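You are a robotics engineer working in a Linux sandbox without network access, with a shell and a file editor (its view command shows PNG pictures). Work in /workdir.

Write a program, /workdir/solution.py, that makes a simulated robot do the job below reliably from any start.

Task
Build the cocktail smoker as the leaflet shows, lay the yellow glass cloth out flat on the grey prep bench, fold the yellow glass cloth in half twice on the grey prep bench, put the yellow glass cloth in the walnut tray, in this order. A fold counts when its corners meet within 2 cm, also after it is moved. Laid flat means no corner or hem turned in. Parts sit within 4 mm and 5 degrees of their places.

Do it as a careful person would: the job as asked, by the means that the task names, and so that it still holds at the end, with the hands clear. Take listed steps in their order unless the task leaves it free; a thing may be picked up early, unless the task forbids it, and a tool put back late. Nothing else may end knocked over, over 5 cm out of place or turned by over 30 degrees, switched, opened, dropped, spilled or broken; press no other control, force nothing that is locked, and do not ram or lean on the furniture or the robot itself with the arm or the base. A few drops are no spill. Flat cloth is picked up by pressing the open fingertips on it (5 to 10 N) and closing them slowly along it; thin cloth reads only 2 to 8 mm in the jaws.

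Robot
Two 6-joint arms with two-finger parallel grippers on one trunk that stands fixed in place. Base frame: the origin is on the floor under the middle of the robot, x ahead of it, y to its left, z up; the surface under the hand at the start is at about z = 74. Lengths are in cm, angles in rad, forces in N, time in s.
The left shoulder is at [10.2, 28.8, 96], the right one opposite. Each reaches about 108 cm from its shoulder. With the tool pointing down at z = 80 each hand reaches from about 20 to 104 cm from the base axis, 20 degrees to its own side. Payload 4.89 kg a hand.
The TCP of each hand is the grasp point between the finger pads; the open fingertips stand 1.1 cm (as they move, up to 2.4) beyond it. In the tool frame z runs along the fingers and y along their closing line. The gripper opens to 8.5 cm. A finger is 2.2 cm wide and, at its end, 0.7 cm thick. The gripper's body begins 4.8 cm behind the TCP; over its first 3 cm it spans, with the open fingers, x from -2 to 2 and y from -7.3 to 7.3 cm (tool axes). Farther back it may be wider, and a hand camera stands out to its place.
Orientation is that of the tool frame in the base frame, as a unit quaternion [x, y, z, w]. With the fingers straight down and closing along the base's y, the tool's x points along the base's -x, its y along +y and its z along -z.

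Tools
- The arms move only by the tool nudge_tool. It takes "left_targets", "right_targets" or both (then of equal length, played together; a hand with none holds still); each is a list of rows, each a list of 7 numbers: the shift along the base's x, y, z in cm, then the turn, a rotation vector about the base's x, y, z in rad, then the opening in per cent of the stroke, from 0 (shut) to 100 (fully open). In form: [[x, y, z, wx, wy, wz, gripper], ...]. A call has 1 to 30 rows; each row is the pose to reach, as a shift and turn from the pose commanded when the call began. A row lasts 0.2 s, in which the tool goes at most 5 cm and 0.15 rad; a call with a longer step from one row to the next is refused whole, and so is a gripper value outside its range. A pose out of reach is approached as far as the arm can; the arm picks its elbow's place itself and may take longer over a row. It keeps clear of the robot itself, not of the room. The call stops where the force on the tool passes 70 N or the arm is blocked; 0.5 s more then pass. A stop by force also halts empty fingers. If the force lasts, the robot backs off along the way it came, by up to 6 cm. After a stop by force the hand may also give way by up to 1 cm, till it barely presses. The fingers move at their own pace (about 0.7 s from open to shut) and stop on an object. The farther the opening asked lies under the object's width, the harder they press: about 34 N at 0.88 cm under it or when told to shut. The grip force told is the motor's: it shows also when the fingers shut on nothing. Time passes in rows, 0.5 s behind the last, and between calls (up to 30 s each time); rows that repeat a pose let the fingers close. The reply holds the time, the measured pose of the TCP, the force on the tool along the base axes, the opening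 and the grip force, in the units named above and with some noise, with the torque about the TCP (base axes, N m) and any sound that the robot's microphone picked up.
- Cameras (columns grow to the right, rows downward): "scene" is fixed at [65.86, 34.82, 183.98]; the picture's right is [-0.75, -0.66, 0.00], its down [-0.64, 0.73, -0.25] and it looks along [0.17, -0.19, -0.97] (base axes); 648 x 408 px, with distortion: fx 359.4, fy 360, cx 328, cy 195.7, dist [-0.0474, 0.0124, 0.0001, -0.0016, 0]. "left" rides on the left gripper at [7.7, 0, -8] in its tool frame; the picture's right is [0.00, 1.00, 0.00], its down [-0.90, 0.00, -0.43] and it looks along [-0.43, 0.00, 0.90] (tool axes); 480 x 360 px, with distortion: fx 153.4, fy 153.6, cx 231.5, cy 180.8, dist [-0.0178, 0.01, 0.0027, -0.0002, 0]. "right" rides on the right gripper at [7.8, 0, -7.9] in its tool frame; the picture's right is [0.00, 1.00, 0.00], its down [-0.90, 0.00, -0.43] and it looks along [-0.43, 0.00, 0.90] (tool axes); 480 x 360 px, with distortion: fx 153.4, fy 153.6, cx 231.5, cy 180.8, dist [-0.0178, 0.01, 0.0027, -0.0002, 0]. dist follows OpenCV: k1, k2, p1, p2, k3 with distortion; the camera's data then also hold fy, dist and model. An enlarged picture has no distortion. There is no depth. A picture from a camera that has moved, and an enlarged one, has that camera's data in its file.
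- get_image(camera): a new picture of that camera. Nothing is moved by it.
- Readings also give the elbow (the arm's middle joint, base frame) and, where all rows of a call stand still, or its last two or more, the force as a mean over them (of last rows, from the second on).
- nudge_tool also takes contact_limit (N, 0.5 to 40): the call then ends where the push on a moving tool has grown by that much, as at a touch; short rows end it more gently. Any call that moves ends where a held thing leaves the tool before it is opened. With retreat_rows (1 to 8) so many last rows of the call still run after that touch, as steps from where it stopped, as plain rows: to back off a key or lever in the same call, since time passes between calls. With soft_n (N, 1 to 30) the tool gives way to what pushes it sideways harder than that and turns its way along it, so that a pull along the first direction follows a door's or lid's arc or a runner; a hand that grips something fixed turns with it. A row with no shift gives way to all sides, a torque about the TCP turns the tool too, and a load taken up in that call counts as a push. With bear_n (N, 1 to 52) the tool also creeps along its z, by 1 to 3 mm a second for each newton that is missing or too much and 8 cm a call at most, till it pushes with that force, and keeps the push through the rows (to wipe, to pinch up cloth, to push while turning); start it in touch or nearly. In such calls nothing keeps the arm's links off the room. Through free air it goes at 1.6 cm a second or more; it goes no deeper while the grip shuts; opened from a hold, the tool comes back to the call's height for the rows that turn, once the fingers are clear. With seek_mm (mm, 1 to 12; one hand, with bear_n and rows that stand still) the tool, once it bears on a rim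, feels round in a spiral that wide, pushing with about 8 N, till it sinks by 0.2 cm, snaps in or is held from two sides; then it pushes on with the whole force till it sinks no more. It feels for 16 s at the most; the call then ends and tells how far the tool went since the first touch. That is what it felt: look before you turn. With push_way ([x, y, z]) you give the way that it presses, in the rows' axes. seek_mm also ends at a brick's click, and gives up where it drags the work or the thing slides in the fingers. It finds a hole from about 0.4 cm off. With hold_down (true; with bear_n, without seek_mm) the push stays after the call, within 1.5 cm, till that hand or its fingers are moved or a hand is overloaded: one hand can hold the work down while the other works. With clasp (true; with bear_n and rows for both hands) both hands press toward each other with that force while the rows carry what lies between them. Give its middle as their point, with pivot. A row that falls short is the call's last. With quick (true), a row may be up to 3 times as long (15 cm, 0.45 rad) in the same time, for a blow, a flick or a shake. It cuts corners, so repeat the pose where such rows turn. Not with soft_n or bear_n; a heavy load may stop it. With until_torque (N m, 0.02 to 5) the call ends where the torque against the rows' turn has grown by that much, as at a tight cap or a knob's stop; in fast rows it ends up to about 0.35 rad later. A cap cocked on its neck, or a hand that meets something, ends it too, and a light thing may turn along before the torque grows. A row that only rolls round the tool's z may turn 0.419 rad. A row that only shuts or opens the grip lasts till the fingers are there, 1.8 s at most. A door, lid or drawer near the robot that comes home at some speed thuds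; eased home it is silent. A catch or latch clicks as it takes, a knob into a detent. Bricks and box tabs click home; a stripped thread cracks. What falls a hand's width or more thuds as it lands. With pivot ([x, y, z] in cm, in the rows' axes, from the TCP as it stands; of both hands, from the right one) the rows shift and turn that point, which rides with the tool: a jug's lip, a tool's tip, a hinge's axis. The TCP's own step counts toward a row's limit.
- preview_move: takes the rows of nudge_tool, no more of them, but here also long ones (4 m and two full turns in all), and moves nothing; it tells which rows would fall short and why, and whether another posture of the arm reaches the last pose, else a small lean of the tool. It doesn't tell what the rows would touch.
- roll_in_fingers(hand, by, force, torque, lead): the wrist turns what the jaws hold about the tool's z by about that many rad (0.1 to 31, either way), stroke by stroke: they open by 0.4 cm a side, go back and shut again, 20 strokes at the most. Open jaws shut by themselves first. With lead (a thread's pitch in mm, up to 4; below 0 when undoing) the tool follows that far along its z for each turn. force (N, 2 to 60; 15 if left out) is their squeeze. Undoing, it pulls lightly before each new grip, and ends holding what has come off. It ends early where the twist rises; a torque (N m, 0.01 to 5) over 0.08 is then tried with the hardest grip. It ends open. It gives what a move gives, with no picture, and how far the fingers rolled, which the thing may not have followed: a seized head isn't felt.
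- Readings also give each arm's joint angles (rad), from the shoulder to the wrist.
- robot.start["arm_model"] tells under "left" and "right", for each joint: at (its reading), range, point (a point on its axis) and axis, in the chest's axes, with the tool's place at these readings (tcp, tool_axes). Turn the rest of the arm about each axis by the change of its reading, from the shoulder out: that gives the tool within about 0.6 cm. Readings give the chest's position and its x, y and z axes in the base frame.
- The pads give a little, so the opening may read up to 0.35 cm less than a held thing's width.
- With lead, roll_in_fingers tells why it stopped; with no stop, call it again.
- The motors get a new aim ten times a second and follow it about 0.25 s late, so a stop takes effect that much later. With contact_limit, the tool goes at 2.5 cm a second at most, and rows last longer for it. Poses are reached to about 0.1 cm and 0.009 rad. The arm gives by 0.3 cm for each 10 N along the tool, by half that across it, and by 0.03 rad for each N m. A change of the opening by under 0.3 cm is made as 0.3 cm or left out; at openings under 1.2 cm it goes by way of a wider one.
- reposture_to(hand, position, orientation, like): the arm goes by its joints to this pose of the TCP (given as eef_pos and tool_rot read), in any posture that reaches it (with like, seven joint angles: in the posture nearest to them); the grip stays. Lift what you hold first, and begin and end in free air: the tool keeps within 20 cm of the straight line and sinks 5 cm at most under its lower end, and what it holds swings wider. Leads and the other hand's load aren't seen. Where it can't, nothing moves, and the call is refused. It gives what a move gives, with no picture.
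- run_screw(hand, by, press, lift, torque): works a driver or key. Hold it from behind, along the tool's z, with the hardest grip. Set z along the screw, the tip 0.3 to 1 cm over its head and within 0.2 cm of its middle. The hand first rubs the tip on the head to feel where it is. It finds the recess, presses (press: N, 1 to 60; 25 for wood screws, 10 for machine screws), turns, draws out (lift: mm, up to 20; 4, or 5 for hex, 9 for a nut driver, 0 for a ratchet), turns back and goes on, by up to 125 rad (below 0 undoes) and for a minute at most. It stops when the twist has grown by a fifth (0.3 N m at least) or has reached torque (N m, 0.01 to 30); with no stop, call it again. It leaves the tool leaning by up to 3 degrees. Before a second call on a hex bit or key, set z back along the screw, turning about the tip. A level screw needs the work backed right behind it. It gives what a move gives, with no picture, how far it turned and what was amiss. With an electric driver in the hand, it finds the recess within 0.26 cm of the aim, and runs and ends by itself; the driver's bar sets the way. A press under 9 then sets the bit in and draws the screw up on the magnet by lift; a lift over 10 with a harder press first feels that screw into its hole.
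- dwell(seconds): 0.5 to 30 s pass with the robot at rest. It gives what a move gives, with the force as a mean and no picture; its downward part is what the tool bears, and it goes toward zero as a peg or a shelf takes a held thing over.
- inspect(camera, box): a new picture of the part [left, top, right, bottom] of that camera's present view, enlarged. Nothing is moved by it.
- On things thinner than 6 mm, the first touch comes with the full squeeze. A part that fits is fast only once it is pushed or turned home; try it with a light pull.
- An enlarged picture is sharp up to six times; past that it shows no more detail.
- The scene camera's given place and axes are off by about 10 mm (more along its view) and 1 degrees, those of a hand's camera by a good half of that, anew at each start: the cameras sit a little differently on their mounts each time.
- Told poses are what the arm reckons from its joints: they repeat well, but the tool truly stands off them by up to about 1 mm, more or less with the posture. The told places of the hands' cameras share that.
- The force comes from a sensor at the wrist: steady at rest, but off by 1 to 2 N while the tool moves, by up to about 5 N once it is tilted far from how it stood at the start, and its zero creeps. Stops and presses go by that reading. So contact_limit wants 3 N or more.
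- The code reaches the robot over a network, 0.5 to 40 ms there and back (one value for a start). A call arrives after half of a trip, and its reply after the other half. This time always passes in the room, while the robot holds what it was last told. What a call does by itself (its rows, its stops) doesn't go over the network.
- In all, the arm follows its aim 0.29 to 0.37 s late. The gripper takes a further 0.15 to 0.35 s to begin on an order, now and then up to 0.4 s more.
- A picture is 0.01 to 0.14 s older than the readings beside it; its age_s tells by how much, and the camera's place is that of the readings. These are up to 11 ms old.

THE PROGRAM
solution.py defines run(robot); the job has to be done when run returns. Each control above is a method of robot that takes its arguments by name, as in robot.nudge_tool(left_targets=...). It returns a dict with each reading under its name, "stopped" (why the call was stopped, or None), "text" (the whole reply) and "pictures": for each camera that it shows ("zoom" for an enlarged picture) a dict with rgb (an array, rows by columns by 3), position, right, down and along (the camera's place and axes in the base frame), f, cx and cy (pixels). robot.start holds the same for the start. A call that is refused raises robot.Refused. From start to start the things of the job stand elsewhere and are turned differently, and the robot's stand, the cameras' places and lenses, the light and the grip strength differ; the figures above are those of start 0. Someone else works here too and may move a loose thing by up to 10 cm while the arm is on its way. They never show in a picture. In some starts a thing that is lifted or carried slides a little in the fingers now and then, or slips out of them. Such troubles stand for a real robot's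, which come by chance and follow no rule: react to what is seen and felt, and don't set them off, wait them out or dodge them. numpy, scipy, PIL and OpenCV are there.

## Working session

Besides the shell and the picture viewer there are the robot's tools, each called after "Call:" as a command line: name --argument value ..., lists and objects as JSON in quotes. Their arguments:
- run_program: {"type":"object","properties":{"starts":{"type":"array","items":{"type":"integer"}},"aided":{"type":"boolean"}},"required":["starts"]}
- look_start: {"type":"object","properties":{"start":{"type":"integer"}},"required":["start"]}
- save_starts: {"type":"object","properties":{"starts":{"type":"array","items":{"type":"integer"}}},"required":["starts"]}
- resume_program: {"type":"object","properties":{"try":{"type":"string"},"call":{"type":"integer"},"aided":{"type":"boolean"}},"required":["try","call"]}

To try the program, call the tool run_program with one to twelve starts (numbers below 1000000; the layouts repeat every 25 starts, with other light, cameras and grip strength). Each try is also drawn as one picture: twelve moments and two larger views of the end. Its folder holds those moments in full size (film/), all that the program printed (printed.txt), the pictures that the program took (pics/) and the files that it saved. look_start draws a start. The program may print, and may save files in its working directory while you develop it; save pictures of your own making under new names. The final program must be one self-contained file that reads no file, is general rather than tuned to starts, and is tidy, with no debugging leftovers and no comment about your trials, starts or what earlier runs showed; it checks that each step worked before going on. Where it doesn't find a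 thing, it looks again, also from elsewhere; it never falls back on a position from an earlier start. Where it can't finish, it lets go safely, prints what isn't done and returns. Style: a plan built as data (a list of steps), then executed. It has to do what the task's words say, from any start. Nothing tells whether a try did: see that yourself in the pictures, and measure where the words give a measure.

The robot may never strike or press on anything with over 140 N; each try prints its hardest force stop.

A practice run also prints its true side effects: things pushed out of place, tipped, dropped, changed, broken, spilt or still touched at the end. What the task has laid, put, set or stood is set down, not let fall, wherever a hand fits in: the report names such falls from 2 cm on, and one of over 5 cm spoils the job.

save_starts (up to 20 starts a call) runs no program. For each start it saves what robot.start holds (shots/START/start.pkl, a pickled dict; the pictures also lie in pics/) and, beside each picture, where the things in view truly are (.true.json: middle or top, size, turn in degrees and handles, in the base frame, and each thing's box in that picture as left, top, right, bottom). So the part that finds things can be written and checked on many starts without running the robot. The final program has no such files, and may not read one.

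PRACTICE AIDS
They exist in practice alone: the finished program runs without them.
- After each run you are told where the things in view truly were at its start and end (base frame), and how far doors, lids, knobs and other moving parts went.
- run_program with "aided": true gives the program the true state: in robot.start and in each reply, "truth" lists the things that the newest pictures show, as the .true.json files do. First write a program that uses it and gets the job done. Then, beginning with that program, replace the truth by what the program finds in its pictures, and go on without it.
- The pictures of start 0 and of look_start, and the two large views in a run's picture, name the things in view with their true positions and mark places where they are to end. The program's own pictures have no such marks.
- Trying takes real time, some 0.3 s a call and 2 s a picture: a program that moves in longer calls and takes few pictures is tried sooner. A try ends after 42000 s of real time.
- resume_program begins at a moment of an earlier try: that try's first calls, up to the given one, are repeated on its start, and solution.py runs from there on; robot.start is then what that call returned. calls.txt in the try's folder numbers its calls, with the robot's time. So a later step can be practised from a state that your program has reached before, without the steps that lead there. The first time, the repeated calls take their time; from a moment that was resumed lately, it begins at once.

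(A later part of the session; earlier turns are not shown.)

```bash
cd /workdir && cat src/g_cloth.py
```

```text
# ---------------------------------------------------------------- handling the cloth

TIP = finger_length(0.5)
SIDE = {LEFT: 1, RIGHT: -1}
PARKED = {LEFT: Aim(vec(62, 42, 104)), RIGHT: Aim(vec(58, -36, 104))}
HEAP_PINCH, FLAT_PINCH, PINCH_INSET = 3.8, 4.4, 1.1
FACE_OPENING, FACE_PITCH, FACE_INSET, DROOP = 6.6, 1.1, 2.2, 3.4
HEM_OVERHANG, CORNER_OVERHANG, EDGE_GAP = 2.7, 3.7, 0.5
PACKET = CLOTH / 2
# Ways of a held corner, from the middle of the cloth's place; on the high one the cloth hangs free first
LOW_TRAIL = ((-7, -19, 31), (0, -30, 16))
HIGH_TRAIL = ((-3, -2, 40), (-3, 8, 50), (-3, 4, 40), (-3, -6, 22), (-3, -25, 13))
# How far behind its end, and how high, the held hem goes while the flat cloth is laid down
LAYING_WAY = ((30, 33.3), (28.8, 24.5), (23.8, 20.3), (15, 13.3), (6.3, 5.8), (0, 0.8))
# How far beyond the bench's edge, how high and how rolled the hands go while they draw the cloth over that edge
DRAWING_WAY = ((3, 41, 0.2), (-6, 41, 0), (-6, 6, 0), (4, 3, -0.3), (24, 1.7, -0.45))
# How far beyond the crease and how high, as shares of the flap's length, and how rolled the hands go in a fold;
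# the crease of a single layer rolls into place from a slack flap, the stiffer one of two layers needs a taut flap
LIFTING_WAY = ((-0.48, 0.95, 0.45), (-0.33, 0.95, 0))
SLACK_ARC = ((0.5, 0.56, -0.3),)
TAUT_ARC = ((0.5, 0.78, -0.2), (0.83, 0.47, -0.4))


class Rumpled(Trouble):
    """The cloth has slipped from a hand or lost its shape."""

    def __init__(self):
        super().__init__("the cloth slipped or lost its shape")


def touching(hand, tip, yaw, lean=(0.0, 0.0, 0.0), level_jaws=False):
    """The aim that has the shut fingertips at tip."""
    aim = Aim(tip, yaw, lean)
    return within_reach(hand, aim.moved(-TIP * aim.axes[:, 2]), TIP, 1.2, level_jaws)


def pitched(hand, tip, toward, pitch):
    """The aim for a grip on the cloth's faces, with the fingers pitched toward a bearing."""
    return touching(hand, tip, toward - SIDE[hand] * np.pi / 2, -pitch * heading(toward + np.pi / 2))


def reaches(hand, tip, yaw=0.0, level_jaws=False):
    try:
        return norm(touching(hand, tip, yaw, level_jaws=level_jaws).lean) <= 0.7
    except Trouble:
        return False


@dataclass(frozen=True)
class Bar:
    """The line between the fingertips of both hands, with its bearing from the right hand to the left. The left and
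    the right hand are each twisted against that bearing, splayed with the wrist outward and rolled with it ahead."""
    middle: np.ndarray
    bearing: float
    length: float
    twist: np.ndarray
    splay: np.ndarray
    roll: np.ndarray

    @property
    def ahead(self):
        return heading(self.bearing + np.pi / 2)

    def tip(self, hand):
        return self.middle + SIDE[hand] * self.length / 2 * heading(self.bearing)

    def aims(self):
        aims = {}
        for hand, twist, splay, roll in zip(HANDS, self.twist, self.splay, self.roll):
            upright = Aim(self.tip(hand), self.bearing + twist)
            axes = turn(-roll * heading(self.bearing)) @ turn(SIDE[hand] * splay * self.ahead) @ upright.axes
            aim = Aim.of(upright.tcp, axes, upright.yaw)
            aims[hand] = touching(hand, aim.tcp, aim.yaw, aim.lean)
        return aims

    def moved(self, shift):
        return replace(self, middle=self.middle + shift)

    def at(self, middle, roll):
        return replace(self, middle=middle, roll=np.full(2, roll))

    def drawn_in(self):
        """The bar, brought as much nearer to the robot as the hands need."""
        for shift in np.arange(0, 20, 0.5):
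            bar = self.moved(vec(-shift, 0, 0))
            if all(reaches(hand, bar.tip(hand)) for hand in HANDS):
                break
        return bar

    def toward(self, other, steps):
        """The bars on the way to another."""
        return [replace(other, **{key: (1 - share) * getattr(self, key) + share * getattr(other, key)
                                  for key in ("middle", "bearing", "length", "splay", "roll")})
                for share in np.arange(1, steps + 1) / steps]


@dataclass(frozen=True)
class Fold:
    """A fold across a piece so long and wide. Before it, fingertips that far ahead of the piece's middle
    spin the piece by an angle and draw it to the bench's edge. The hands that take it there are splayed so, go
    through an arc and let go off the mark by allowance, for the flap's fall and the bulge of an earlier crease."""
    size: np.ndarray
    lead: float
    spin: float
    splay: np.ndarray
    arc: tuple
    allowance: np.ndarray


FIRST_FOLD = Fold(CLOTH, 14, 0, vec(-0.1, 0.1), SLACK_ARC, vec(-0.45, -0.2, 0))
SECOND_FOLD = Fold(vec(CLOTH[1], CLOTH[0] / 2), 0, -np.pi / 2, vec(0.1, 0.15), TAUT_ARC, vec(-0.5, 0.05, 0))


class Cloth:
    """Lays the cloth flat, folds it and puts it away."""

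    def __init__(self, arms, smoker):
        self.arms, self.smoker = arms, smoker
        self.edge = self.room = self.stack = self.place = self.lane = self.view = None

    # Seeing

    def park(self, hand):
        self.arms.grip[hand] = STROKE
        self.arms.travel(hand, PARKED[hand])

    def view_from(self, hand, x, y, z=BENCH + 0.2):
        """The map of a level that the hand's camera gives from high above a place."""
        self.arms.grip[hand] = STROKE
        self.arms.travel(hand, within_reach(hand, Aim(vec(x, y, BENCH + 30))))
        return TopView(self.arms.zoom(hand, (70, 0, 400, 250)).mounted(self.arms.mount[hand]), z)

    def look(self, x=78):
        """The cloth's outline, seen from above where it was last and else from elsewhere."""
        self.park(RIGHT)
        last = self.view.outline.box.middle[1] if self.view else 8
        for place in ((x, np.clip(last, 2, 30)), (78, -5), (78, 25), (78, 45)):
            view = self.view_from(LEFT, *place)
            if view.outline:
                self.view = view
                return view.outline
        raise Trouble("the cloth wasn't found")

    def choose_place(self):
        """Finds where there is room for the flat cloth, between the tray and the smoker."""
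        y, stack = self.look().box.middle[1], self.smoker.poses[RING].foot
        self.edge, low, high = TopView(self.arms.overview(LEFT)).free_strip(y)
        self.stack, self.room = stack, vec(low, min(high, stack[1] - SLATE_RADIUS) if stack[1] > y else high)
        self.place = Box(vec(self.edge + CLOTH[0] / 2 + 2.5, self.free_y(10, CLOTH[1] / 2 + 3.5), BENCH), 0, CLOTH)
        self.lane = self.free_y(min(5, stack[1] - 31), CLOTH[1] / 2 + 2)

    def free_y(self, wish, margin):
        """The y nearest to a wish that keeps a margin to the things on both sides, as far as there is room."""
        spare = max(0, np.ptp(self.room) / 2 - margin)
        return np.clip(wish, self.room.mean() - spare, self.room.mean() + spare)

    def find_tray(self):
        for place in ((76, -28), (82, -10), (78, -48)):
            tray = self.view_from(RIGHT, *place, TRAY_SEEN_AT).tray(self.edge)
            if tray:
                return tray
        raise Trouble("the tray wasn't found")

    # Gripping and dragging

    def come_down(self, hand, aim, opening):
        """Brings the fingertips just above an aim on the bench; where they meet something higher, they rise again."""
        self.arms.grip[hand] = opening
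        above = within_reach(hand, aim.moved(4.5 * UP), TIP, spare=0.3)
        self.arms.travel(hand, above)
        if self.arms.feel(hand, aim, 0.5, 6) > 1.2:
            self.arms.move(hand, above)
            raise Rumpled

    def holds(self, hand):
        return self.arms.grip[hand] == 0 and 0.1 < self.arms.opening[hand] < 1.6

    def carry(self, way, pace=2.0, **options):
        """Moves the hands, which hold the cloth, through bars or {hand: aim}."""
        way = [goal.aims() if isinstance(goal, Bar) else goal for goal in way]
        stopped = self.arms.follow(way, pace=pace, **options)
        if (stopped and "contact_limit" not in options) or not all(self.holds(hand) for hand in way[0]):
            raise Rumpled

    def stretch(self, bar, pace, force):
        """Parts the hands toward a longer bar till the hem between them is taut; gives the length that they reach."""
        self.carry([bar], pace=pace, contact_limit=force)
        return norm(self.arms.aim[LEFT].point(TIP * UP) - self.arms.aim[RIGHT].point(TIP * UP))

    def let_go(self, shifts, opening):
        """Opens the jaws, draws each hand off the cloth by its shift and raises it."""
        arms = self.arms
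        arms.play({hand: [(arms.aim[hand], opening)] * 4 for hand in shifts})
        arms.follow([{hand: within_reach(hand, arms.aim[hand].moved(shift + height * UP), TIP, 0.3)
                      for hand, shift in shifts.items()} for height in (1.5, 8)], pace=1.5)
        for hand in sorted(shifts, reverse=True):
            arms.move(hand, within_reach(hand, arms.aim[hand].raised_to(CLEAR_HEIGHT), TIP, 0.3))

    def put_down(self):
        """Clears the empty hands away and trails what is still held out on the bench."""
        arms = self.arms
        holder = next((hand for hand in HANDS if self.holds(hand)), None)
        for hand in HANDS:
            if hand != holder:
                if arms.grip[hand] < STROKE - 0.5:
                    self.let_go({hand: -3 * arms.aim[hand].axes[:, 2]}, max(3, arms.opening[hand]))
                self.park(hand)
        if holder:
            way = [touching(holder, self.place.middle + shift, 0) for shift in ((2, 0, 41), (6, 0, 25), (-12, 0, 1))]
            arms.move(holder, within_reach(holder, arms.aim[holder].raised_to(BENCH + 30), TIP, 0.3), *way, pace=3)
            self.let_go({holder: np.zeros(3)}, 3)
            self.park(holder)

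    def drag(self, hand, aim, opening, way, force):
        """Sets the fingertips on the cloth at an aim and drags it through a way of (shift, spin)."""
        arms = self.arms
        self.park(LEFT if hand == RIGHT else RIGHT)
        self.come_down(hand, aim.moved(1.5 * UP), opening)
        arms.feel(hand, aim.moved(-UP), 0.5, 3)
        first = arms.aim[hand]
        aims = [first] * 2
        for shift, spin in way:
            last, goal = aims[-1], replace(first.moved(shift), yaw=first.yaw + spin)
            count = 1 + int(max(norm(goal.tcp - last.tcp) / 0.8, abs(goal.yaw - last.yaw) / 0.1))
            aims += [last.toward(goal, (i + 1) / count) for i in range(count)]
        arms.press({hand: aims}, force, [opening] * len(aims))
        arms.move(hand, within_reach(hand, arms.aim[hand].moved(6 * UP), TIP, 0.3))

    def shove(self, box, middle, spin, lead):
        """Moves the whole piece by two open fingertips; it is spun where it has room on all sides."""
        way = [(middle - box.middle, spin)]
        if abs(spin) > 0.3:
            radius = norm(box.size) / 2 + 1
            pivot = vec(self.edge + radius, self.free_y(box.middle[1], radius), BENCH) - box.middle
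            way = [(pivot, 0), (pivot, spin)] + way
        point = box.middle - lead * box.axes[0]
        way = [(shift + (turn(angle * UP) - np.eye(3)) @ (point - box.middle), angle) for shift, angle in way]
        yaw = wrap(box.bearing + (0 if lead else np.pi / 2) + spin / 2, np.pi) - spin / 2
        self.drag(LEFT, Aim(at_height(point, BENCH + finger_length(STROKE)), yaw), STROKE, way, 4)

    def inspect_piece(self, size, slack):
        """The box of the cloth, which has to be a rectangle of this size."""
        box = self.look(self.edge + 10).box
        if np.abs(box.size - size).max() > slack:
            raise Rumpled
        return box

    def overhang(self):
        """How far the cloth is seen to jut over the bench's edge."""
        return self.edge - self.view.outline.rim[:, 0].min()

    def draw_in(self):
        """Draws what juts over the edge, where it droops out of sight, onto the bench; gives the whole outline."""
        for _ in range(4):
            if self.overhang() < -0.2:
                break
            box = self.view.outline.box
            self.shove(box, box.middle + vec(5, 0, 0), 0, 0)
            self.look()
        return self.view.outline

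    def bring_to_edge(self, size, turned, overhang, y, spin, lead=0):
        """Shoves the piece, which has to be spun by about that angle, till it lies so turned and juts over the edge.
        Gives the box that it would fill if it didn't droop."""
        for _ in range(4):
            box = self.draw_in().box
            spin += wrap(turned - box.bearing - spin, np.pi)
            self.shove(box, vec(self.edge - overhang + Box(0, turned, box.size).corners[:, 0].max(), y, BENCH), spin, lead)
            seen, spin = self.inspect_piece(size, size[0] / 6), 0
            if self.overhang() > 1.2 and abs(seen.bearing - turned) * size[1] < 1.1 and abs(seen.middle[1] - y) < 2.5:
                return Box(seen.middle + (seen.size[0] - box.size[0]) / 2 * seen.axes[0], seen.bearing, box.size)
        raise Rumpled

    def take_by_faces(self, aims, overhang):
        """Takes what juts over the bench's edge: the lower finger rises under it, then stays while the jaws shut.
        Where a hand gets nothing, both withdraw. Tells whether the cloth is held."""
        arms = self.arms

        def opened(opening, back=0.0, height=0.0):
            return {hand: aim.moved(opening / 2 * aim.axes[:, 1] * np.sign(aim.axes[2, 1]) + vec(-back, 0, height)
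                                    + (TIP - finger_length(opening)) * aim.axes[:, 2]) for hand, aim in aims.items()}

        outside = [opened(FACE_OPENING, overhang + 1.5, height) for height in (7, -DROOP)]
        for hand, aim in outside[0].items():
            arms.grip[hand] = FACE_OPENING
            arms.travel(hand, replace(aim.moved(14 * UP), lean=0.3 * aim.lean))
        arms.follow(outside, pace=3)
        if arms.follow([opened(FACE_OPENING, 0, -DROOP), opened(FACE_OPENING)], pace=0.5, contact_limit=8):
            self.edge -= 0.3
        else:
            openings = [*np.arange(FACE_OPENING, 1.1, -0.6), 0, 0, 0, 0]
            arms.play({hand: [(opened(opening)[hand], opening) for opening in openings] for hand in aims})
            if all(self.holds(hand) for hand in aims):
                return True
            arms.jaws(2, *aims)
        arms.follow([{hand: arms.aim[hand].moved(vec(-overhang - 1.5, 0, height)) for hand in aims} for height in (0, 10)])
        return False

    # Laying flat

    def take_corner(self, hand, corners, opening):
        """Pinches the first corner within reach, along the hem that leads from it to the other hand.
        Tells whether it is held."""
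        arms = self.arms
        for corner in corners:
            hem, yaw = corner.inward - SIDE[hand] * np.pi / 4, wrap(corner.inward + SIDE[hand] * np.pi / 4)
            tip = at_height(corner.point + (opening / 2 + 0.2) * heading(hem) + PINCH_INSET * heading(yaw), BENCH)
            yaw = yaw if abs(yaw) < 2.3 else wrap(yaw, np.pi)
            if reaches(hand, tip, yaw, level_jaws=True):
                break
        else:
            return False
        shy = 0.5 * (norm(level(self.stack - tip)) < 19) * np.sign(heading(yaw) @ (tip - self.stack))
        aim = touching(hand, tip, yaw, shy * heading(yaw + np.pi / 2), level_jaws=True)
        self.come_down(hand, aim.moved((0.2 + 1.1 * np.sin(norm(aim.lean))) * UP), opening)
        openings = [opening, *np.arange(opening, 1.25, -1.1), 1.2, 0]
        arms.press({hand: [arms.aim[hand]] * len(openings)}, 7, openings)
        arms.move(hand, aim.moved(3 * UP), pace=2, rest=2)
        return self.holds(hand)

    def take_two_corners(self):
        """Takes one corner, trails the cloth from it and takes with the other hand a corner whose hem leads there."""
        arms, middle = self.arms, self.place.middle

        def doubt(corner):
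            line = arms.aim[RIGHT].tcp - corner.point
            astray = abs(abs(wrap(corner.inward - bearing(line))) - np.pi / 4)
            return corner.flaw + 4 * max(0, astray - 0.35) + 0.2 * max(0, 27 - norm(line))

        self.park(LEFT)
        if not self.take_corner(RIGHT, self.view.corners, HEAP_PINCH):
            raise Rumpled
        for trail, yaw, most_doubt in ((LOW_TRAIL, 0, 1.7), (HIGH_TRAIL, 0, 2.2), (HIGH_TRAIL, -1.5, np.inf)):
            self.park(LEFT)
            way = [touching(RIGHT, middle + shift, yaw, vec(0.3, 0, 0)) for shift in trail]
            self.carry([{RIGHT: aim} for aim in (arms.aim[RIGHT].moved(5 * UP), *way)], pace=3)
            view = self.view_from(LEFT, middle[0] - 4, middle[1] + 2)
            least_y = max(way[-1].tcp[1] + 15, self.room[0] + 1)
            corners = [corner for corner in view.corners if corner.point[1] > least_y and doubt(corner) < most_doubt]
            if self.take_corner(LEFT, sorted(corners, key=doubt), FLAT_PINCH):
                return
        raise Rumpled

    def spread(self):
        """Takes two corners, stretches the hem between them and lays the cloth down from it."""
        arms = self.arms
        self.take_two_corners()
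        bar = Bar(vec(self.edge + 15, self.place.middle[1] - 6, BENCH + 30), np.pi / 2, 17,
                  np.full(2, -np.pi / 2), vec(0.3, 0.3), vec(0, 0))
        self.carry([bar], pace=3)
        bar = replace(bar, length=self.stretch(replace(bar, length=CLOTH[0] - 4), 0.32, 3.5) - 1)
        end = Bar(self.place.middle + vec(0, CLOTH[1] / 2 - 1.5, 0), 0, bar.length + 0.5, bar.twist, vec(0, 0), vec(0, -0.55))
        way = [end.moved(vec(0, -behind, height)).drawn_in() for behind, height in LAYING_WAY]
        self.carry([bar, *bar.toward(replace(way[0], length=bar.length), 10)], pace=2.5)
        self.carry(way[1:], pace=1.5)
        # Opening while they bear down and part, the jaws draw their pleats out
        openings = vec(0, 0, 1.2, 2.3, 3.4, 4.5, 5.4)
        arms.press({hand: [arms.aim[hand].moved(vec(0.37 * SIDE[hand] * opening, 0, 0)) for opening in openings]
                    for hand in HANDS}, 4, openings)
        self.let_go({hand: -3 * arms.aim[hand].axes[:, 2] for hand in HANDS}, openings[-1])

    def draw_over_edge(self, bar):
        """Hangs the cloth, held by a short hem, before the bench and draws it up over the edge, which strokes it flat."""
        y = self.lane
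        way = [bar.at(vec(self.edge + ahead, y, BENCH + height), roll) for ahead, height, roll in DRAWING_WAY]
        self.carry([bar.at(vec(self.edge + 5, y, BENCH + 20), 0.5), *way], pace=3)
        self.let_go({hand: vec(1, 0, 0) for hand in HANDS}, 2.5)
        length, rest = finger_length(STROKE), vec(15, 0, 0)
        end = within_reach(LEFT, Aim(vec(self.edge + 35, y, BENCH + length)), length, 0.3, level_jaws=True)
        self.drag(LEFT, end.moved(-rest), STROKE, [(rest, 0)], 4)

    def turn_over(self):
        self.draw_over_edge(self.take_near_end(FIRST_FOLD)[1])
        self.look()
        return self.draw_in()

    def lay_flat(self):
        """Spreads the cloth and turns it over twice, till it is a whole rectangle."""
        for _ in range(10):
            try:
                self.look()
                if self.draw_in().area < 0.8 * CLOTH.prod():
                    self.spread()
                    continue
                self.turn_over()
                outline = self.turn_over()
                if outline.misfit < 1 and outline.area > 0.98 * CLOTH.prod():
                    return
            except (Rumpled, OutOfReach):
                self.put_down()
        raise Trouble("the cloth doesn't lie flat")

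    # Folding

    def take_near_end(self, fold):
        """Brings the piece's near end over the edge and takes it at both sides; gives its box and the hands' bar."""
        for spin in (fold.spin, 0, 0):
            box = self.bring_to_edge(fold.size, 0, HEM_OVERHANG, self.lane, spin, fold.lead)
            bar = Bar(vec(self.edge - EDGE_GAP, box.corners[1:3, 1].mean(), BENCH + 0.1), np.pi / 2,
                      box.size[1] - 2 * FACE_INSET, vec(-np.pi, 0), fold.splay, np.full(2, FACE_PITCH))
            if self.take_by_faces(bar.aims(), HEM_OVERHANG):
                self.carry([bar.at(bar.middle + 2.5 * UP, 1.0)])
                return box, bar
            self.look(self.edge + 10)
        raise Rumpled

    def fold(self, fold):
        """Lifts the near end, which draws the far one within reach, and turns it over onto that."""
        box, bar = self.take_near_end(fold)
        half = fold.size[0] / 2
        depth = bar.middle[0] - box.corners[1:3, 0].mean()
        flap = half - depth
        crease = vec(self.edge + 23.4 - half, bar.middle[1], BENCH)
        way = [bar.at(crease + flap * vec(ahead, 0, height), roll) for ahead, height, roll in LIFTING_WAY]
        self.carry(way, pace=1.8)
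        length = self.stretch(replace(way[-1], length=bar.length + 2.4), 0.12, 3) - 0.1
        guess = crease + vec(half, 0, 0)
        far = TopView(self.arms.close_up(LEFT, guess, 20)).far_end(guess, box.size[1])
        if not far:
            raise Rumpled
        onward = heading(far[1])
        crease = far[0] - half * onward + fold.allowance
        bar = replace(bar, bearing=bar.bearing + far[1] + box.bearing, length=length)
        way = [bar.at(crease + flap * (ahead * onward + height * UP), roll) for ahead, height, roll in fold.arc]
        self.carry([*way, bar.at(crease + flap * onward + 1.7 * UP, -0.45)], pace=1.5)
        self.let_go({hand: onward for hand in HANDS}, 2.5)
        self.inspect_piece(vec(fold.size[1], half), 1.8)

    # Putting away

    def take_open_corner(self):
        """Turns the packet's four loose corners over the edge and takes them; gives the tips' place."""
        slant = bearing(PACKET)
        for spin in (-np.pi / 2 - slant, 0, 0):
            box = self.bring_to_edge(PACKET, -slant, CORNER_OVERHANG, self.free_y(0, 14), spin)
            tip = vec(self.edge - EDGE_GAP, min(box.corners, key=lambda corner: corner[0])[1], BENCH + 0.1)
            self.park(LEFT)
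            if self.take_by_faces({RIGHT: pitched(RIGHT, tip, 0, FACE_PITCH)}, CORNER_OVERHANG):
                return tip
            self.look(self.edge + 10)
        raise Rumpled

    def put_away(self):
        """Lifts the packet by its loose corners and trails it along its diagonal into the tray."""
        arms, hang = self.arms, norm(PACKET) - CORNER_OVERHANG
        tray = self.find_tray()
        tip = self.take_open_corner()
        self.carry([{RIGHT: pitched(RIGHT, tip + vec(ahead, 0, height), 0, pitch)}
                    for ahead, height, pitch in ((0, 3, 1), (5, 12, 0.5), (12, hang + 7, 0))])
        self.carry([{RIGHT: pitched(RIGHT, tray.middle + vec(6, -6, hang + 7), 0, 0)}], pace=2.5)
        tray = TopView(arms.plain(RIGHT), TRAY_SEEN_AT).tray(self.edge) or tray
        toward = tray.bearing + bearing(PACKET)
        end = tray.middle + (norm(PACKET) / 2 - hang) * heading(toward) + 0.6 * UP
        way = [{RIGHT: pitched(RIGHT, end + behind * heading(toward) + height * UP, toward, pitch)}
               for behind, height, pitch in ((hang + 7, hang + 6, 0), (hang + 7, hang + 2.5, 0), (hang - 2, hang - 2, 0),
                                             (hang / 2 - 1, hang / 2 - 0.5, 0.3), (0, 1.5, 0.55))]
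        self.carry(way, pace=1.5)
        self.let_go({RIGHT: -heading(toward)}, 2.5)
        outline = self.view_from(RIGHT, *tray.middle[:2], BENCH + 1).outline
        if not outline or tray.excess(outline.rim).max() > 0 or np.abs(outline.box.size - PACKET - 0.5).max() > 2:
            raise Rumpled
```

```bash
cd /workdir && cat src/e_smoker.py src/d_arms.py
```

```text
# ---------------------------------------------------------------- building the smoker

@dataclass(frozen=True)
class Grip:
    """The width and height at which the jaws hold a part, and how far the fingertips pass that place."""
    width: float
    height: float
    depth: float


@dataclass(frozen=True)
class Fitting:
    """How a part goes onto its base: its foot's height over the base's foot when seated, the grip for that,
    and the grip for the part when it has fallen on its head."""
    part: Part
    base: Part
    seat: float
    grip: Grip
    foot_grip: Grip


FITTINGS = (Fitting(GLASS, RING, 0, Grip(5.72, 5.0, 1.2), Grip(5.66, 2.5, 1.2)),
            Fitting(TOP, GLASS, 6.7, Grip(4.2, 3.2, 0.95), Grip(7.2, 1.3, 0.5)),
            Fitting(CUP, TOP, 2.6, Grip(3.15, 2.15, 0.85), Grip(2.4, 0.5, 0.3)),
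            Fitting(LID, CUP, 1.6, Grip(4.47, 1.2, 0.8), Grip(4.47, 0.7, 0.4)))
SLATE_RADIUS, SLATE_THICKNESS = 8.5, 1.4
OVERVIEWS = (Aim(vec(82, 34, 105)), Aim(vec(84, 54, 105)), Aim(vec(82, 22, 104), 1.2), Aim(vec(82, 56, 104), -1.2))
RING_VIEWS = ((24, 0, 0.1, -0.2, 0), (20, -1.5, 0.35, 0.05, 0.25), (20, 1.5, 0.35, 0.05, -0.25),
              (20, 0, 0.7, 0.17, 0), (30, 0, 0, 0, 0))
# The hand behind its fingers, as balls (x, y, z, radius) in the tool frame
HAND_BODY = np.array([(0, y, -6.6, 2.2) for y in (-5.3, -1.8, 1.8, 5.3)]
                     + [(0, 0, -11, 4.5), (0, 0, -17, 5), (0, 0, -24, 6), (4.5, 0, -9.5, 2.5), (7.7, 0, -9, 2.8)])


def hand_shape(opening):
    """The whole hand as such balls."""
    half, tip = min(opening, STROKE) / 2, finger_length(min(opening, STROKE))
    finger = [(x, half + 0.35, z, 0.4) for x in (-0.8, 0, 0.8) for z in (tip - 0.4, tip - 1.6)]
    finger += [(0, half + 1.0, -2, 1.3), (0, half + 1.6, -4.2, 1.6)]
    return np.vstack([finger, np.multiply(finger, (1, -1, 1, 1)), HAND_BODY])


def distance_to_cylinder(points, pose, radius, height):
    z = (points - pose.foot) @ pose.axis
    r = norm(points - pose.foot - z[:, None] * pose.axis)
    return np.hypot((r - radius).clip(0), (np.abs(z - height / 2) - height / 2).clip(0))


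class Smoker:
    """Stacks the smoker's parts on the slate with the left hand."""

    def __init__(self, arms):
        self.arms = arms
        self.poses = {}
        self.first_pictures = self.taken_at = None

    # Seeing

    def overviews(self, aims):
        pictures = []
        for aim in aims:
            self.arms.travel(LEFT, aim)
            pictures.append(self.arms.overview(LEFT))
        return pictures

    def survey(self):
        """Finds the slate, trues the camera's mount on its ring and notes where the other parts are."""
        for aims in (OVERVIEWS[:2], OVERVIEWS[2:], OVERVIEWS[:2]):
            pictures = self.overviews(aims)
            for ring in search(RING, pictures)[:2]:
                with suppress(OutOfReach):
                    if self.true_camera(ring):
                        self.first_pictures = [picture.mounted(self.arms.mount[LEFT]) for picture in pictures]
                        for part in (GLASS, TOP, CUP, LID):
                            for pose in search(part, self.first_pictures)[:1]:
                                self.poses[part] = pose
                        return
        raise Trouble("the slate wasn't found")

    def true_camera(self, ring):
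        pictures, rings = [], []
        point = at_height(ring.foot, BENCH + SLATE_THICKNESS + RING.height)
        for view in RING_VIEWS:
            self.arms.travel(LEFT, self.arms.viewpoint(LEFT, point, *view), BENCH + 13)
            pictures.append(self.arms.close_up(LEFT, point, 6))
            rings += search(RING, pictures[-1:])[:1]
            if len(rings) < len(pictures) or rings[-1].support < RING.proof:
                return False
        error, ring, disagreement = mount_error(pictures, rings)
        if disagreement < 0.12:
            self.arms.mount[LEFT], self.poses[RING] = error, ring
        return disagreement < 0.12

    def floor_under(self, pose):
        """The height below which a part with this pose is hidden by the parts that it sits in."""
        return max([0] + [other.at(part.height)[2] - 0.3 for part, other in self.poses.items()
                          if norm(level(other.foot - pose.foot)) < 1.5 and other.foot[2] < pose.foot[2] - 1])

    def examine(self, part, guess):
        """The part's pose from two close views of where it is thought to be, or None if it isn't there."""
        middle = guess.at(part.height / 2)
        pictures = []
        for side in (0.7, -0.7) if self.arms.aim[LEFT].yaw > 0 else (-0.7, 0.7):
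            aim = self.arms.viewpoint(LEFT, middle, 23 + part.height / 2, side, 0.35, 0.05)
            self.arms.travel(LEFT, within_reach(LEFT, aim.raised_to(self.clear_height())), self.clear_height())
            pictures.append(self.arms.close_up(LEFT, middle, part.radius + part.height / 4 + 1.5))
        axes = [guess.axis] + attitudes(part)
        floor = self.floor_under(guess)
        pose = best_fit(part, pictures, [Pose(middle - axis * part.height / 2, axis) for axis in axes], floor)
        if pose.tilt < 0.07:
            upright = Pose(pose.at(part.height / 2) - UP * part.height / 2, UP)
            pose = fit(part, pictures, upright, FINE[1:], False, floor)
        return pose if pose.support > part.proof and lowest_point(part, pose) > BENCH - 0.6 else None

    def locate(self, part):
        """Looks where the part was last, then over the whole bench, then over it from elsewhere."""
        for aims in ((), OVERVIEWS[:2], OVERVIEWS[2:], OVERVIEWS[:2]):
            known = [self.poses[part]] if part in self.poses else []
            for guess in known or search(part, self.overviews(aims), self.first_pictures)[:3]:
                with suppress(OutOfReach):
                    if pose := self.examine(part, guess):
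                        self.poses[part] = pose
                        return pose
            self.poses.pop(part, None)
        raise Trouble(f"the {part.name} wasn't found")

    def stays(self, part):
        """Whether one more picture from where the hand stands shows the part where it was."""
        known = self.poses[part]
        picture = self.arms.close_up(LEFT, known.at(part.height / 2), part.radius + part.height / 4 + 1)
        seen = fit(part, [picture], known, (0.2, *FINE), False, self.floor_under(known))
        return seen.support > 0.65 * part.proof and norm(level(seen.foot - known.foot)) < 0.25

    # Planning

    def clear_height(self):
        """The TCP's height at which the hand, with what it holds, passes over all the parts."""
        tops = [max(pose.at(part.height)[2], BENCH + 8.5) for part, pose in self.poses.items()]
        return max(tops + [BENCH + 8.5]) + (4.5 if self.arms.opening[LEFT] > 8 else 9)

    def clearance(self, aim, shape, part):
        """The gap between the hand and the other parts, the bench, and whatever stands behind the parts."""
        points = aim.point(shape[:, :3])
        gaps = [distance_to_cylinder(points, pose, other.radius, other.height)
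                for other, pose in self.poses.items() if other is not part]
        slate = Pose(self.poses[RING].at(-SLATE_THICKNESS), UP)
        back = max(100, self.poses[part].at(part.height / 2)[0] + 7)
        gaps += [distance_to_cylinder(points, slate, SLATE_RADIUS, SLATE_THICKNESS) + 0.8,
                 points[:, 2] - BENCH + 0.8, back - points[:, 0]]
        return (np.array(gaps) - shape[:, 3]).min()

    def plan_grasp(self, part, grip, pose):
        """The aim that takes the part across its axis, as nearly from its head as reach and neighbours allow.
        A fallen part is best taken so that the camera comes on top when the part is turned upright."""
        across = unit(np.cross(pose.axis, heading(bearing(pose.axis) + 1e-3) if abs(pose.axis[2]) > 0.88 else UP))
        choices = []
        for spin in np.arange(48) * np.pi / 24:
            closing = turn(spin * pose.axis) @ across
            for skew in np.arange(-22, 23) * 0.14 if abs(closing[2]) < 0.4 else ():
                fingers = turn(skew * closing) @ -pose.axis
                if angle_between(fingers, -UP) > 0.72:
                    continue
                tcp = pose.at(grip.height) + (grip.depth - finger_length(grip.width)) * fingers
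                aim = Aim.of(tcp, np.column_stack([np.cross(closing, fingers), closing, fingers]))
                if abs(aim.yaw) > 2.4 or min(spare_reach(LEFT, aim), spare_reach(LEFT, aim.moved(-5 * fingers))) < 0.5:
                    continue
                gap = self.clearance(aim, hand_shape(grip.width + 2), part)
                cost = 3 * abs(skew) + 12 * max(0, abs(skew) - 1.2) + 12 * max(0, -skew - 0.7)
                cost += 1.5 * norm(aim.lean) + 8 * norm(aim.lean) ** 3 + 0.3 * abs(aim.yaw)
                if gap > 0:
                    choices.append((cost + 4 * abs(closing[2]) + 30 * closing[2] ** 2 + 2 * max(0, 1.5 - gap) ** 2, aim))
        return min(choices, key=lambda choice: choice[0], default=(0, None))[1]

    def seat_of(self, fitting):
        return self.poses[fitting.base].at(fitting.seat)

    def plan_setting(self, part, held, middle, tilt):
        """The aim that has the held part's middle at a point and its axis so tilted, if the hand can do that;
        held is the part's pose in the tool frame. A part on its side is best laid with its head to the robot."""
        now = self.arms.aim[LEFT]
        skew = np.arctan2(held.axis[0], -held.axis[2])
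        pitch = skew - np.sign(skew) * tilt
        choices = []
        for yaw in wrap(now.yaw + np.arange(24) * np.pi / 12) if abs(pitch) < 1.5 else ():
            aim = Aim(middle, yaw, pitch * heading(yaw + np.pi / 2))
            aim = aim.moved(-aim.axes @ held.at(part.height / 2))
            gap = self.clearance(aim, HAND_BODY, part)
            if abs(yaw) < 2.6 and gap > 1.5 and min(spare_reach(LEFT, aim), spare_reach(LEFT, aim.moved(5 * UP))) > 2:
                cost = 0.2 * abs(yaw - now.yaw) + 0.25 * abs(yaw) - 1.5 * aim.axes[0, 2] + 2 / gap
                choices.append((cost + 3 * max(0, (aim.axes @ held.axis)[0]), aim))
        return min(choices, key=lambda choice: choice[0], default=(0, None))[1]

    # Handling

    def holds(self, grip):
        return abs(self.arms.opening[LEFT] - grip.width) < 0.45

    def let_go(self, opening):
        """Opens the jaws and draws the fingers back from between the parts."""
        arms = self.arms
        arms.jaws(opening, LEFT)
        away = unit(UP - arms.aim[LEFT].axes[:, 2])
        arms.move(LEFT, within_reach(LEFT, arms.aim[LEFT].moved(6 * away), spare=0.2), pace=2)
        arms.jaws(STROKE, LEFT)

    def pick(self, part, grip, pose, sure):
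        """Takes the part and lifts it a little; gives its pose in the tool frame, or None if it wasn't got.
        Unless its place is sure, pictures on the way have to show it there."""
        arms, opening = self.arms, min(STROKE, grip.width + 2)
        aim = self.plan_grasp(part, grip, pose)
        if aim is None:
            del self.poses[part]
            return None
        back = -aim.axes[:, 2]
        arms.travel(LEFT, aim.moved(5 * back), self.clear_height())
        arms.jaws(opening, LEFT)
        if (sure or self.stays(part)) and arms.feel(LEFT, aim, 0.5) < 0.8 and (sure or self.stays(part)):
            if norm(aim.tcp - arms.aim[LEFT].tcp) > 0.25:
                arms.move(LEFT, arms.aim[LEFT].moved(0.3 * back))
            arms.jaws(0, LEFT)
            if self.holds(grip):
                aim = self.taken_at = arms.aim[LEFT]
                arms.move(LEFT, aim.moved(1.5 * UP), pace=0.8, rest=0)
                foot, axis = (pose.foot - aim.tcp) @ aim.axes, pose.axis @ aim.axes
                middle, axis = (foot + grip.height * axis) * [1, 0, 1], unit(axis * [1, 0, 1])
                return Pose(middle - grip.height * axis, axis)
        self.let_go(opening)
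        return None

    def carry(self, part, grip, held, aim):
        """Carries the part over all the others to an aim; tells whether it is still held."""
        others = [pose.at(other.height)[2] for other, pose in self.poses.items() if other is not part]
        if self.holds(grip):
            height = max(others) + 2 + norm(held.foot) + part.radius * abs(held.axis[0])
            self.arms.travel(LEFT, aim, height, pace=3)
        return self.holds(grip)

    def place(self, fitting, held):
        """Carries the part to its base and lowers it till it bears there; a slip ends this early.
        Tells whether the grip is one with which that can be done."""
        arms, part, base, grip = self.arms, fitting.part, fitting.base, fitting.grip
        mouth = base.height - fitting.seat
        for attempt in range(4):
            aim = self.plan_setting(part, held, self.seat_of(fitting) + part.height / 2 * UP, 0)
            if aim is None:
                return False
            upright = norm(aim.lean) < 0.5
            if not self.carry(part, grip, held, aim.moved((mouth + 2.5) * UP + 7 * upright * heading(aim.yaw))):
                return True
            if upright and not self.stays(base):
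                self.locate(base)
                continue
            arms.move(LEFT, aim.moved((mouth + 2.5) * UP), aim.moved((mouth + 1.2) * UP), pace=2, rest=2)
            if not self.holds(grip):
                return True
            arms.move(LEFT, aim.moved((mouth + 0.8) * UP), rest=2)
            short = arms.feel(LEFT, aim.moved(-0.4 * UP), 0.2) - 0.4
            if short < 0.6 * mouth or not upright or attempt == 3:
                break
            arms.move(LEFT, aim.moved((mouth + 2.5) * UP), pace=1)
        self.poses[part] = Pose(self.seat_of(fitting), UP)
        self.let_go(grip.width + 1.6)
        return True

    def lay_aside(self, part, grip, held):
        """Lays a part that can't be turned upright with this grip on its side, to be taken anew."""
        arms, middle = self.arms, bare_place(self.first_pictures[0]) + part.radius * UP
        aim = self.plan_setting(part, held, middle, np.pi / 2)
        if aim is None:
            raise Trouble(f"the {part.name} can't be turned over")
        if self.carry(part, grip, held, aim.moved(2 * UP)):
            arms.feel(LEFT, aim.moved(-0.4 * UP), 0.3)
            axis = aim.axes @ held.axis
            self.poses[part] = Pose(middle - part.height / 2 * axis, axis)
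            self.let_go(min(STROKE, grip.width + 1.6))

    def put_back(self):
        """Sets a part that is still in the hand down where it was taken."""
        arms = self.arms
        if arms.grip[LEFT] == 0 and arms.opening[LEFT] > 2:
            arms.travel(LEFT, self.taken_at.moved(2 * UP), self.clear_height(), pace=3)
            arms.feel(LEFT, self.taken_at.moved(-0.4 * UP), 0.3)
            self.let_go(min(STROKE, arms.opening[LEFT] + 1.6))

    def is_seated(self, fitting, pose):
        offset = pose.foot - self.seat_of(fitting)
        return norm(offset[:2]) < 0.35 and abs(offset[2]) < 0.3 and pose.tilt < 0.07

    def add(self, fitting):
        """Puts a part on its base, and again till it is seen to sit there."""
        part, pose = fitting.part, None
        for _ in range(9):
            last, pose = pose, self.locate(part)
            if self.is_seated(fitting, pose):
                return
            grip = fitting.foot_grip if pose.tilt > 2.4 else fitting.grip
            held = self.pick(part, grip, pose, sure=last is not None and norm(pose.foot - last.foot) < 0.4)
            if held and not (grip is fitting.grip and self.place(fitting, held)):
                self.lay_aside(part, grip, held)
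            self.arms.jaws(STROKE, LEFT)
        raise Trouble(f"the {part.name} doesn't sit on the {fitting.base.name}")

# ---------------------------------------------------------------- the arms

STROKE = 8.5
FINGERS_DOWN = np.diag([-1.0, 1.0, -1.0])
CLEAR_HEIGHT = BENCH + 20


def finger_length(opening):
    """How far the fingertips stand beyond the TCP."""
    return 2.4 - 1.3 * ((opening - 0.5) / 8) ** 2


@dataclass(frozen=True)
class Aim:
    """A pose of the tool: fingers down, turned by yaw, then leaned by a horizontal rotation vector."""
    tcp: np.ndarray
    yaw: float = 0.0
    lean: np.ndarray = (0.0, 0.0, 0.0)

    @staticmethod
    def of(tcp, axes, yaw_near=0.0):
        lean = swing(-UP, axes[:, 2])
        yaw = bearing(-turn(-lean) @ axes[:, 0])
        return Aim(tcp, yaw_near + wrap(yaw - yaw_near), lean)

    @cached_property
    def axes(self):
        return turn(self.lean) @ turn(self.yaw * UP) @ FINGERS_DOWN

    def point(self, local):
        return self.tcp + local @ self.axes.T

    def moved(self, shift):
        return replace(self, tcp=self.tcp + shift)

    def raised_to(self, z):
        return self.moved(max(0, z - self.tcp[2]) * UP)

    def toward(self, other, share):
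        mix = [(1 - share) * np.asarray(a) + share * np.asarray(b)
               for a, b in ((self.tcp, other.tcp), (self.yaw, other.yaw), (self.lean, other.lean))]
        return Aim(*mix)


def spare_reach(hand, aim):
    """How much farther the arm could stretch, its wrist sink toward the bench, or its fingers swing sideways
    toward the forearm, with the tool at this aim."""
    fingers, wrist = aim.axes[:, 2], aim.point(vec(0, 0, -24.2)) - ARM_BASE[hand]
    outward = heading(bearing(wrist) + np.arcsin(min(1, 13.4 / norm(wrist[:2]))) * (1 if hand == LEFT else -1))
    sideways = np.cross(UP, outward)
    wrist = wrist - 10 * unit(np.cross(fingers, sideways))
    stretch = 81.7 - np.hypot(wrist @ outward, wrist[2])
    x, _, z = ARM_BASE[hand] + wrist
    return min(stretch, max(z - (BENCH + 10), 47 - x), 20 * (0.78 - abs(fingers @ sideways)))


def within_reach(hand, aim, pivot=0.0, spare=1.0, level_jaws=False):
    """The aim, leaned outward about a point on the tool's axis as little as the arm needs;
    with level_jaws only about the jaws' closing line."""
    pivot = vec(0, 0, pivot)
    outward = np.cross(-UP, unit(level(aim.tcp - ARM_BASE[hand])))
    if level_jaws:
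        outward = aim.axes[:, 1] * np.sign(aim.axes[:, 1] @ outward)
    for angle in np.arange(0, 0.8 if level_jaws else 1.2, 0.02):
        axes = turn(angle * outward) @ aim.axes
        leaned = Aim.of(aim.point(pivot) - axes @ pivot, axes, aim.yaw)
        if spare_reach(hand, leaned) > spare:
            return leaned
    raise OutOfReach(f"the {hand} hand can't reach {np.round(aim.tcp)}")


class Arms:
    """The robot's two hands and their cameras."""

    def __init__(self, robot):
        self.robot = robot
        self.aim, self.opening, self.force = {}, {}, {}
        self.read(robot.start)
        self.grip = dict(self.opening)
        self.mount = {hand: np.zeros(6) for hand in HANDS}
        self.cameras = {}
        for hand in HANDS:
            picture, aim = self.plain(hand), self.aim[hand]
            self.cameras[hand] = replace(picture, eye=(picture.eye - aim.tcp) @ aim.axes, axes=aim.axes.T @ picture.axes)

    def read(self, reply):
        for hand, sign in zip(HANDS, (1, -1)):
            joints = reply[f"{hand}_joint angles"]
            axes = Rotation.from_quat(reply[f"{hand}_tool_rot"]).as_matrix()
            self.aim[hand] = Aim.of(vec(*reply[f"{hand}_eef_pos"]), axes, sign * (joints[6] - joints[0]))
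            self.opening[hand] = reply[f"{hand}_opening"]
            self.force[hand] = vec(*reply.get(f"{hand}_mean force", reply[f"{hand}_contact_force"]))

    def play(self, rows, **options):
        """Plays rows (aim, opening) for each hand named; tells why they were stopped, if they were."""
        for first in range(0, max(map(len, rows.values())), 30):
            targets, ends = {}, {}
            for hand, all_rows in rows.items():
                start, some_rows = self.aim[hand] if first == 0 else all_rows[first - 1][0], all_rows[first:first + 30]
                targets[f"{hand}_targets"] = [
                    [*map(float, aim.tcp - start.tcp),
                     *map(float, Rotation.from_matrix(aim.axes @ start.axes.T).as_rotvec()),
                     float(np.clip(100 * opening / STROKE, 0, 100))] for aim, opening in some_rows]
                ends[hand], self.grip[hand] = some_rows[-1]
            reply = self.robot.nudge_tool(**targets, **options)
            self.read(reply)
            if reply["stopped"]:
                return reply["stopped"]
            for hand, end in ends.items():
                if "out of reach" in reply["text"] and norm(end.tcp - self.aim[hand].tcp) > 2.5:
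                    raise OutOfReach(f"the {hand} hand didn't get to {np.round(end.tcp)}")
        return None

    def follow(self, way, pace=4.0, rest=1, **options):
        """Moves through a list of {hand: aim} at pace cm a row; tells why it was stopped, if it was."""
        last = {hand: self.aim[hand] for hand in way[0]}
        rows = {hand: [] for hand in last}
        for goals in way:
            count = int(np.ceil(max(max(norm(goal.tcp - last[hand].tcp) / pace, 0.01,
                                        np.hypot(goal.yaw - last[hand].yaw, norm(np.subtract(goal.lean, last[hand].lean))) / 0.12)
                                    for hand, goal in goals.items())))
            for hand, goal in goals.items():
                rows[hand] += [(last[hand].toward(goal, (i + 1) / count), self.grip[hand]) for i in range(count)]
            last = goals
        return self.play({hand: r + r[-1:] * rest for hand, r in rows.items()}, **options)

    def move(self, hand, *aims, **options):
        return self.follow([{hand: aim} for aim in aims], **options)

    def travel(self, hand, aim, height=CLEAR_HEIGHT, pace=4.0):
        """Goes to an aim over everything lower than the TCP at that height."""
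        ends = [within_reach(hand, end.raised_to(height), spare=0.3) for end in (self.aim[hand], aim)]
        return self.move(hand, *ends, aim, pace=pace, rest=2)

    def feel(self, hand, aim, pace, force=4.0):
        """Moves toward an aim till something is touched; tells how far short of it the hand is."""
        self.move(hand, aim, pace=pace, rest=0, contact_limit=force)
        return norm(aim.tcp - self.aim[hand].tcp)

    def jaws(self, opening, *hands):
        self.play({hand: [(self.aim[hand], opening)] for hand in hands})

    def press(self, aims, force, openings):
        """Bears down with the fingertips while the hands follow {hand: aims} and the jaws those openings."""
        return self.play({hand: list(zip(way, openings)) for hand, way in aims.items()},
                         bear_n=force, push_way=[0, 0, -1])

    def plain(self, hand):
        return Picture.of(self.robot.get_image(camera=hand)["pictures"][hand])

    def zoom(self, hand, box):
        return Picture.of(self.robot.inspect(camera=hand, box=[int(x) for x in box])["pictures"]["zoom"])

    def camera(self, hand):
        """The hand's camera as it stands, without a new picture."""
        camera, aim = self.cameras[hand], self.aim[hand]
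        return replace(camera, eye=aim.point(camera.eye), axes=aim.axes @ camera.axes).mounted(self.mount[hand])

    def close_up(self, hand, point, radius):
        """An enlarged picture of what lies within radius of a point."""
        camera = self.camera(hand)
        half = camera.f * radius / max(norm(point - camera.eye) - radius / 2, 1)
        size = vec(*camera.rgb.shape[1::-1])
        middle = camera.pixels(point).clip(20, size - 20)
        return self.zoom(hand, [*(middle - half).clip(0), *np.minimum(middle + half, size)]).mounted(self.mount[hand])

    def overview(self, hand):
        """A sharp picture of all that the camera sees above the fingers."""
        height, width = self.cameras[hand].rgb.shape[:2]
        tiles = [self.zoom(hand, vec(column, row, column + 1, row + 1) * np.tile([width, height], 2) / 3)
                 for row in range(2) for column in range(3)]
        return mosaic(self.plain(hand), tiles).mounted(self.mount[hand])

    def viewpoint(self, hand, point, distance, toward, slant, pitch, roll=0.0):
        """The aim from which the camera sees a point from that distance, looking toward a bearing at a slant
        from the vertical, with the tool pitched and rolled so much; both slant more where reach is short."""
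        for more in np.arange(0, 1, 0.05):
            lean = -(pitch + more) * heading(toward + np.pi / 2) + roll * heading(toward)
            eye = point + distance * leaning(slant + more, toward + np.pi)
            aim = Aim(eye - Aim(eye, toward, lean).axes @ self.cameras[hand].eye, toward, lean)
            if spare_reach(hand, aim) > 1:
                return aim
        raise OutOfReach(f"the {hand} camera can't get near {np.round(point)}")
```

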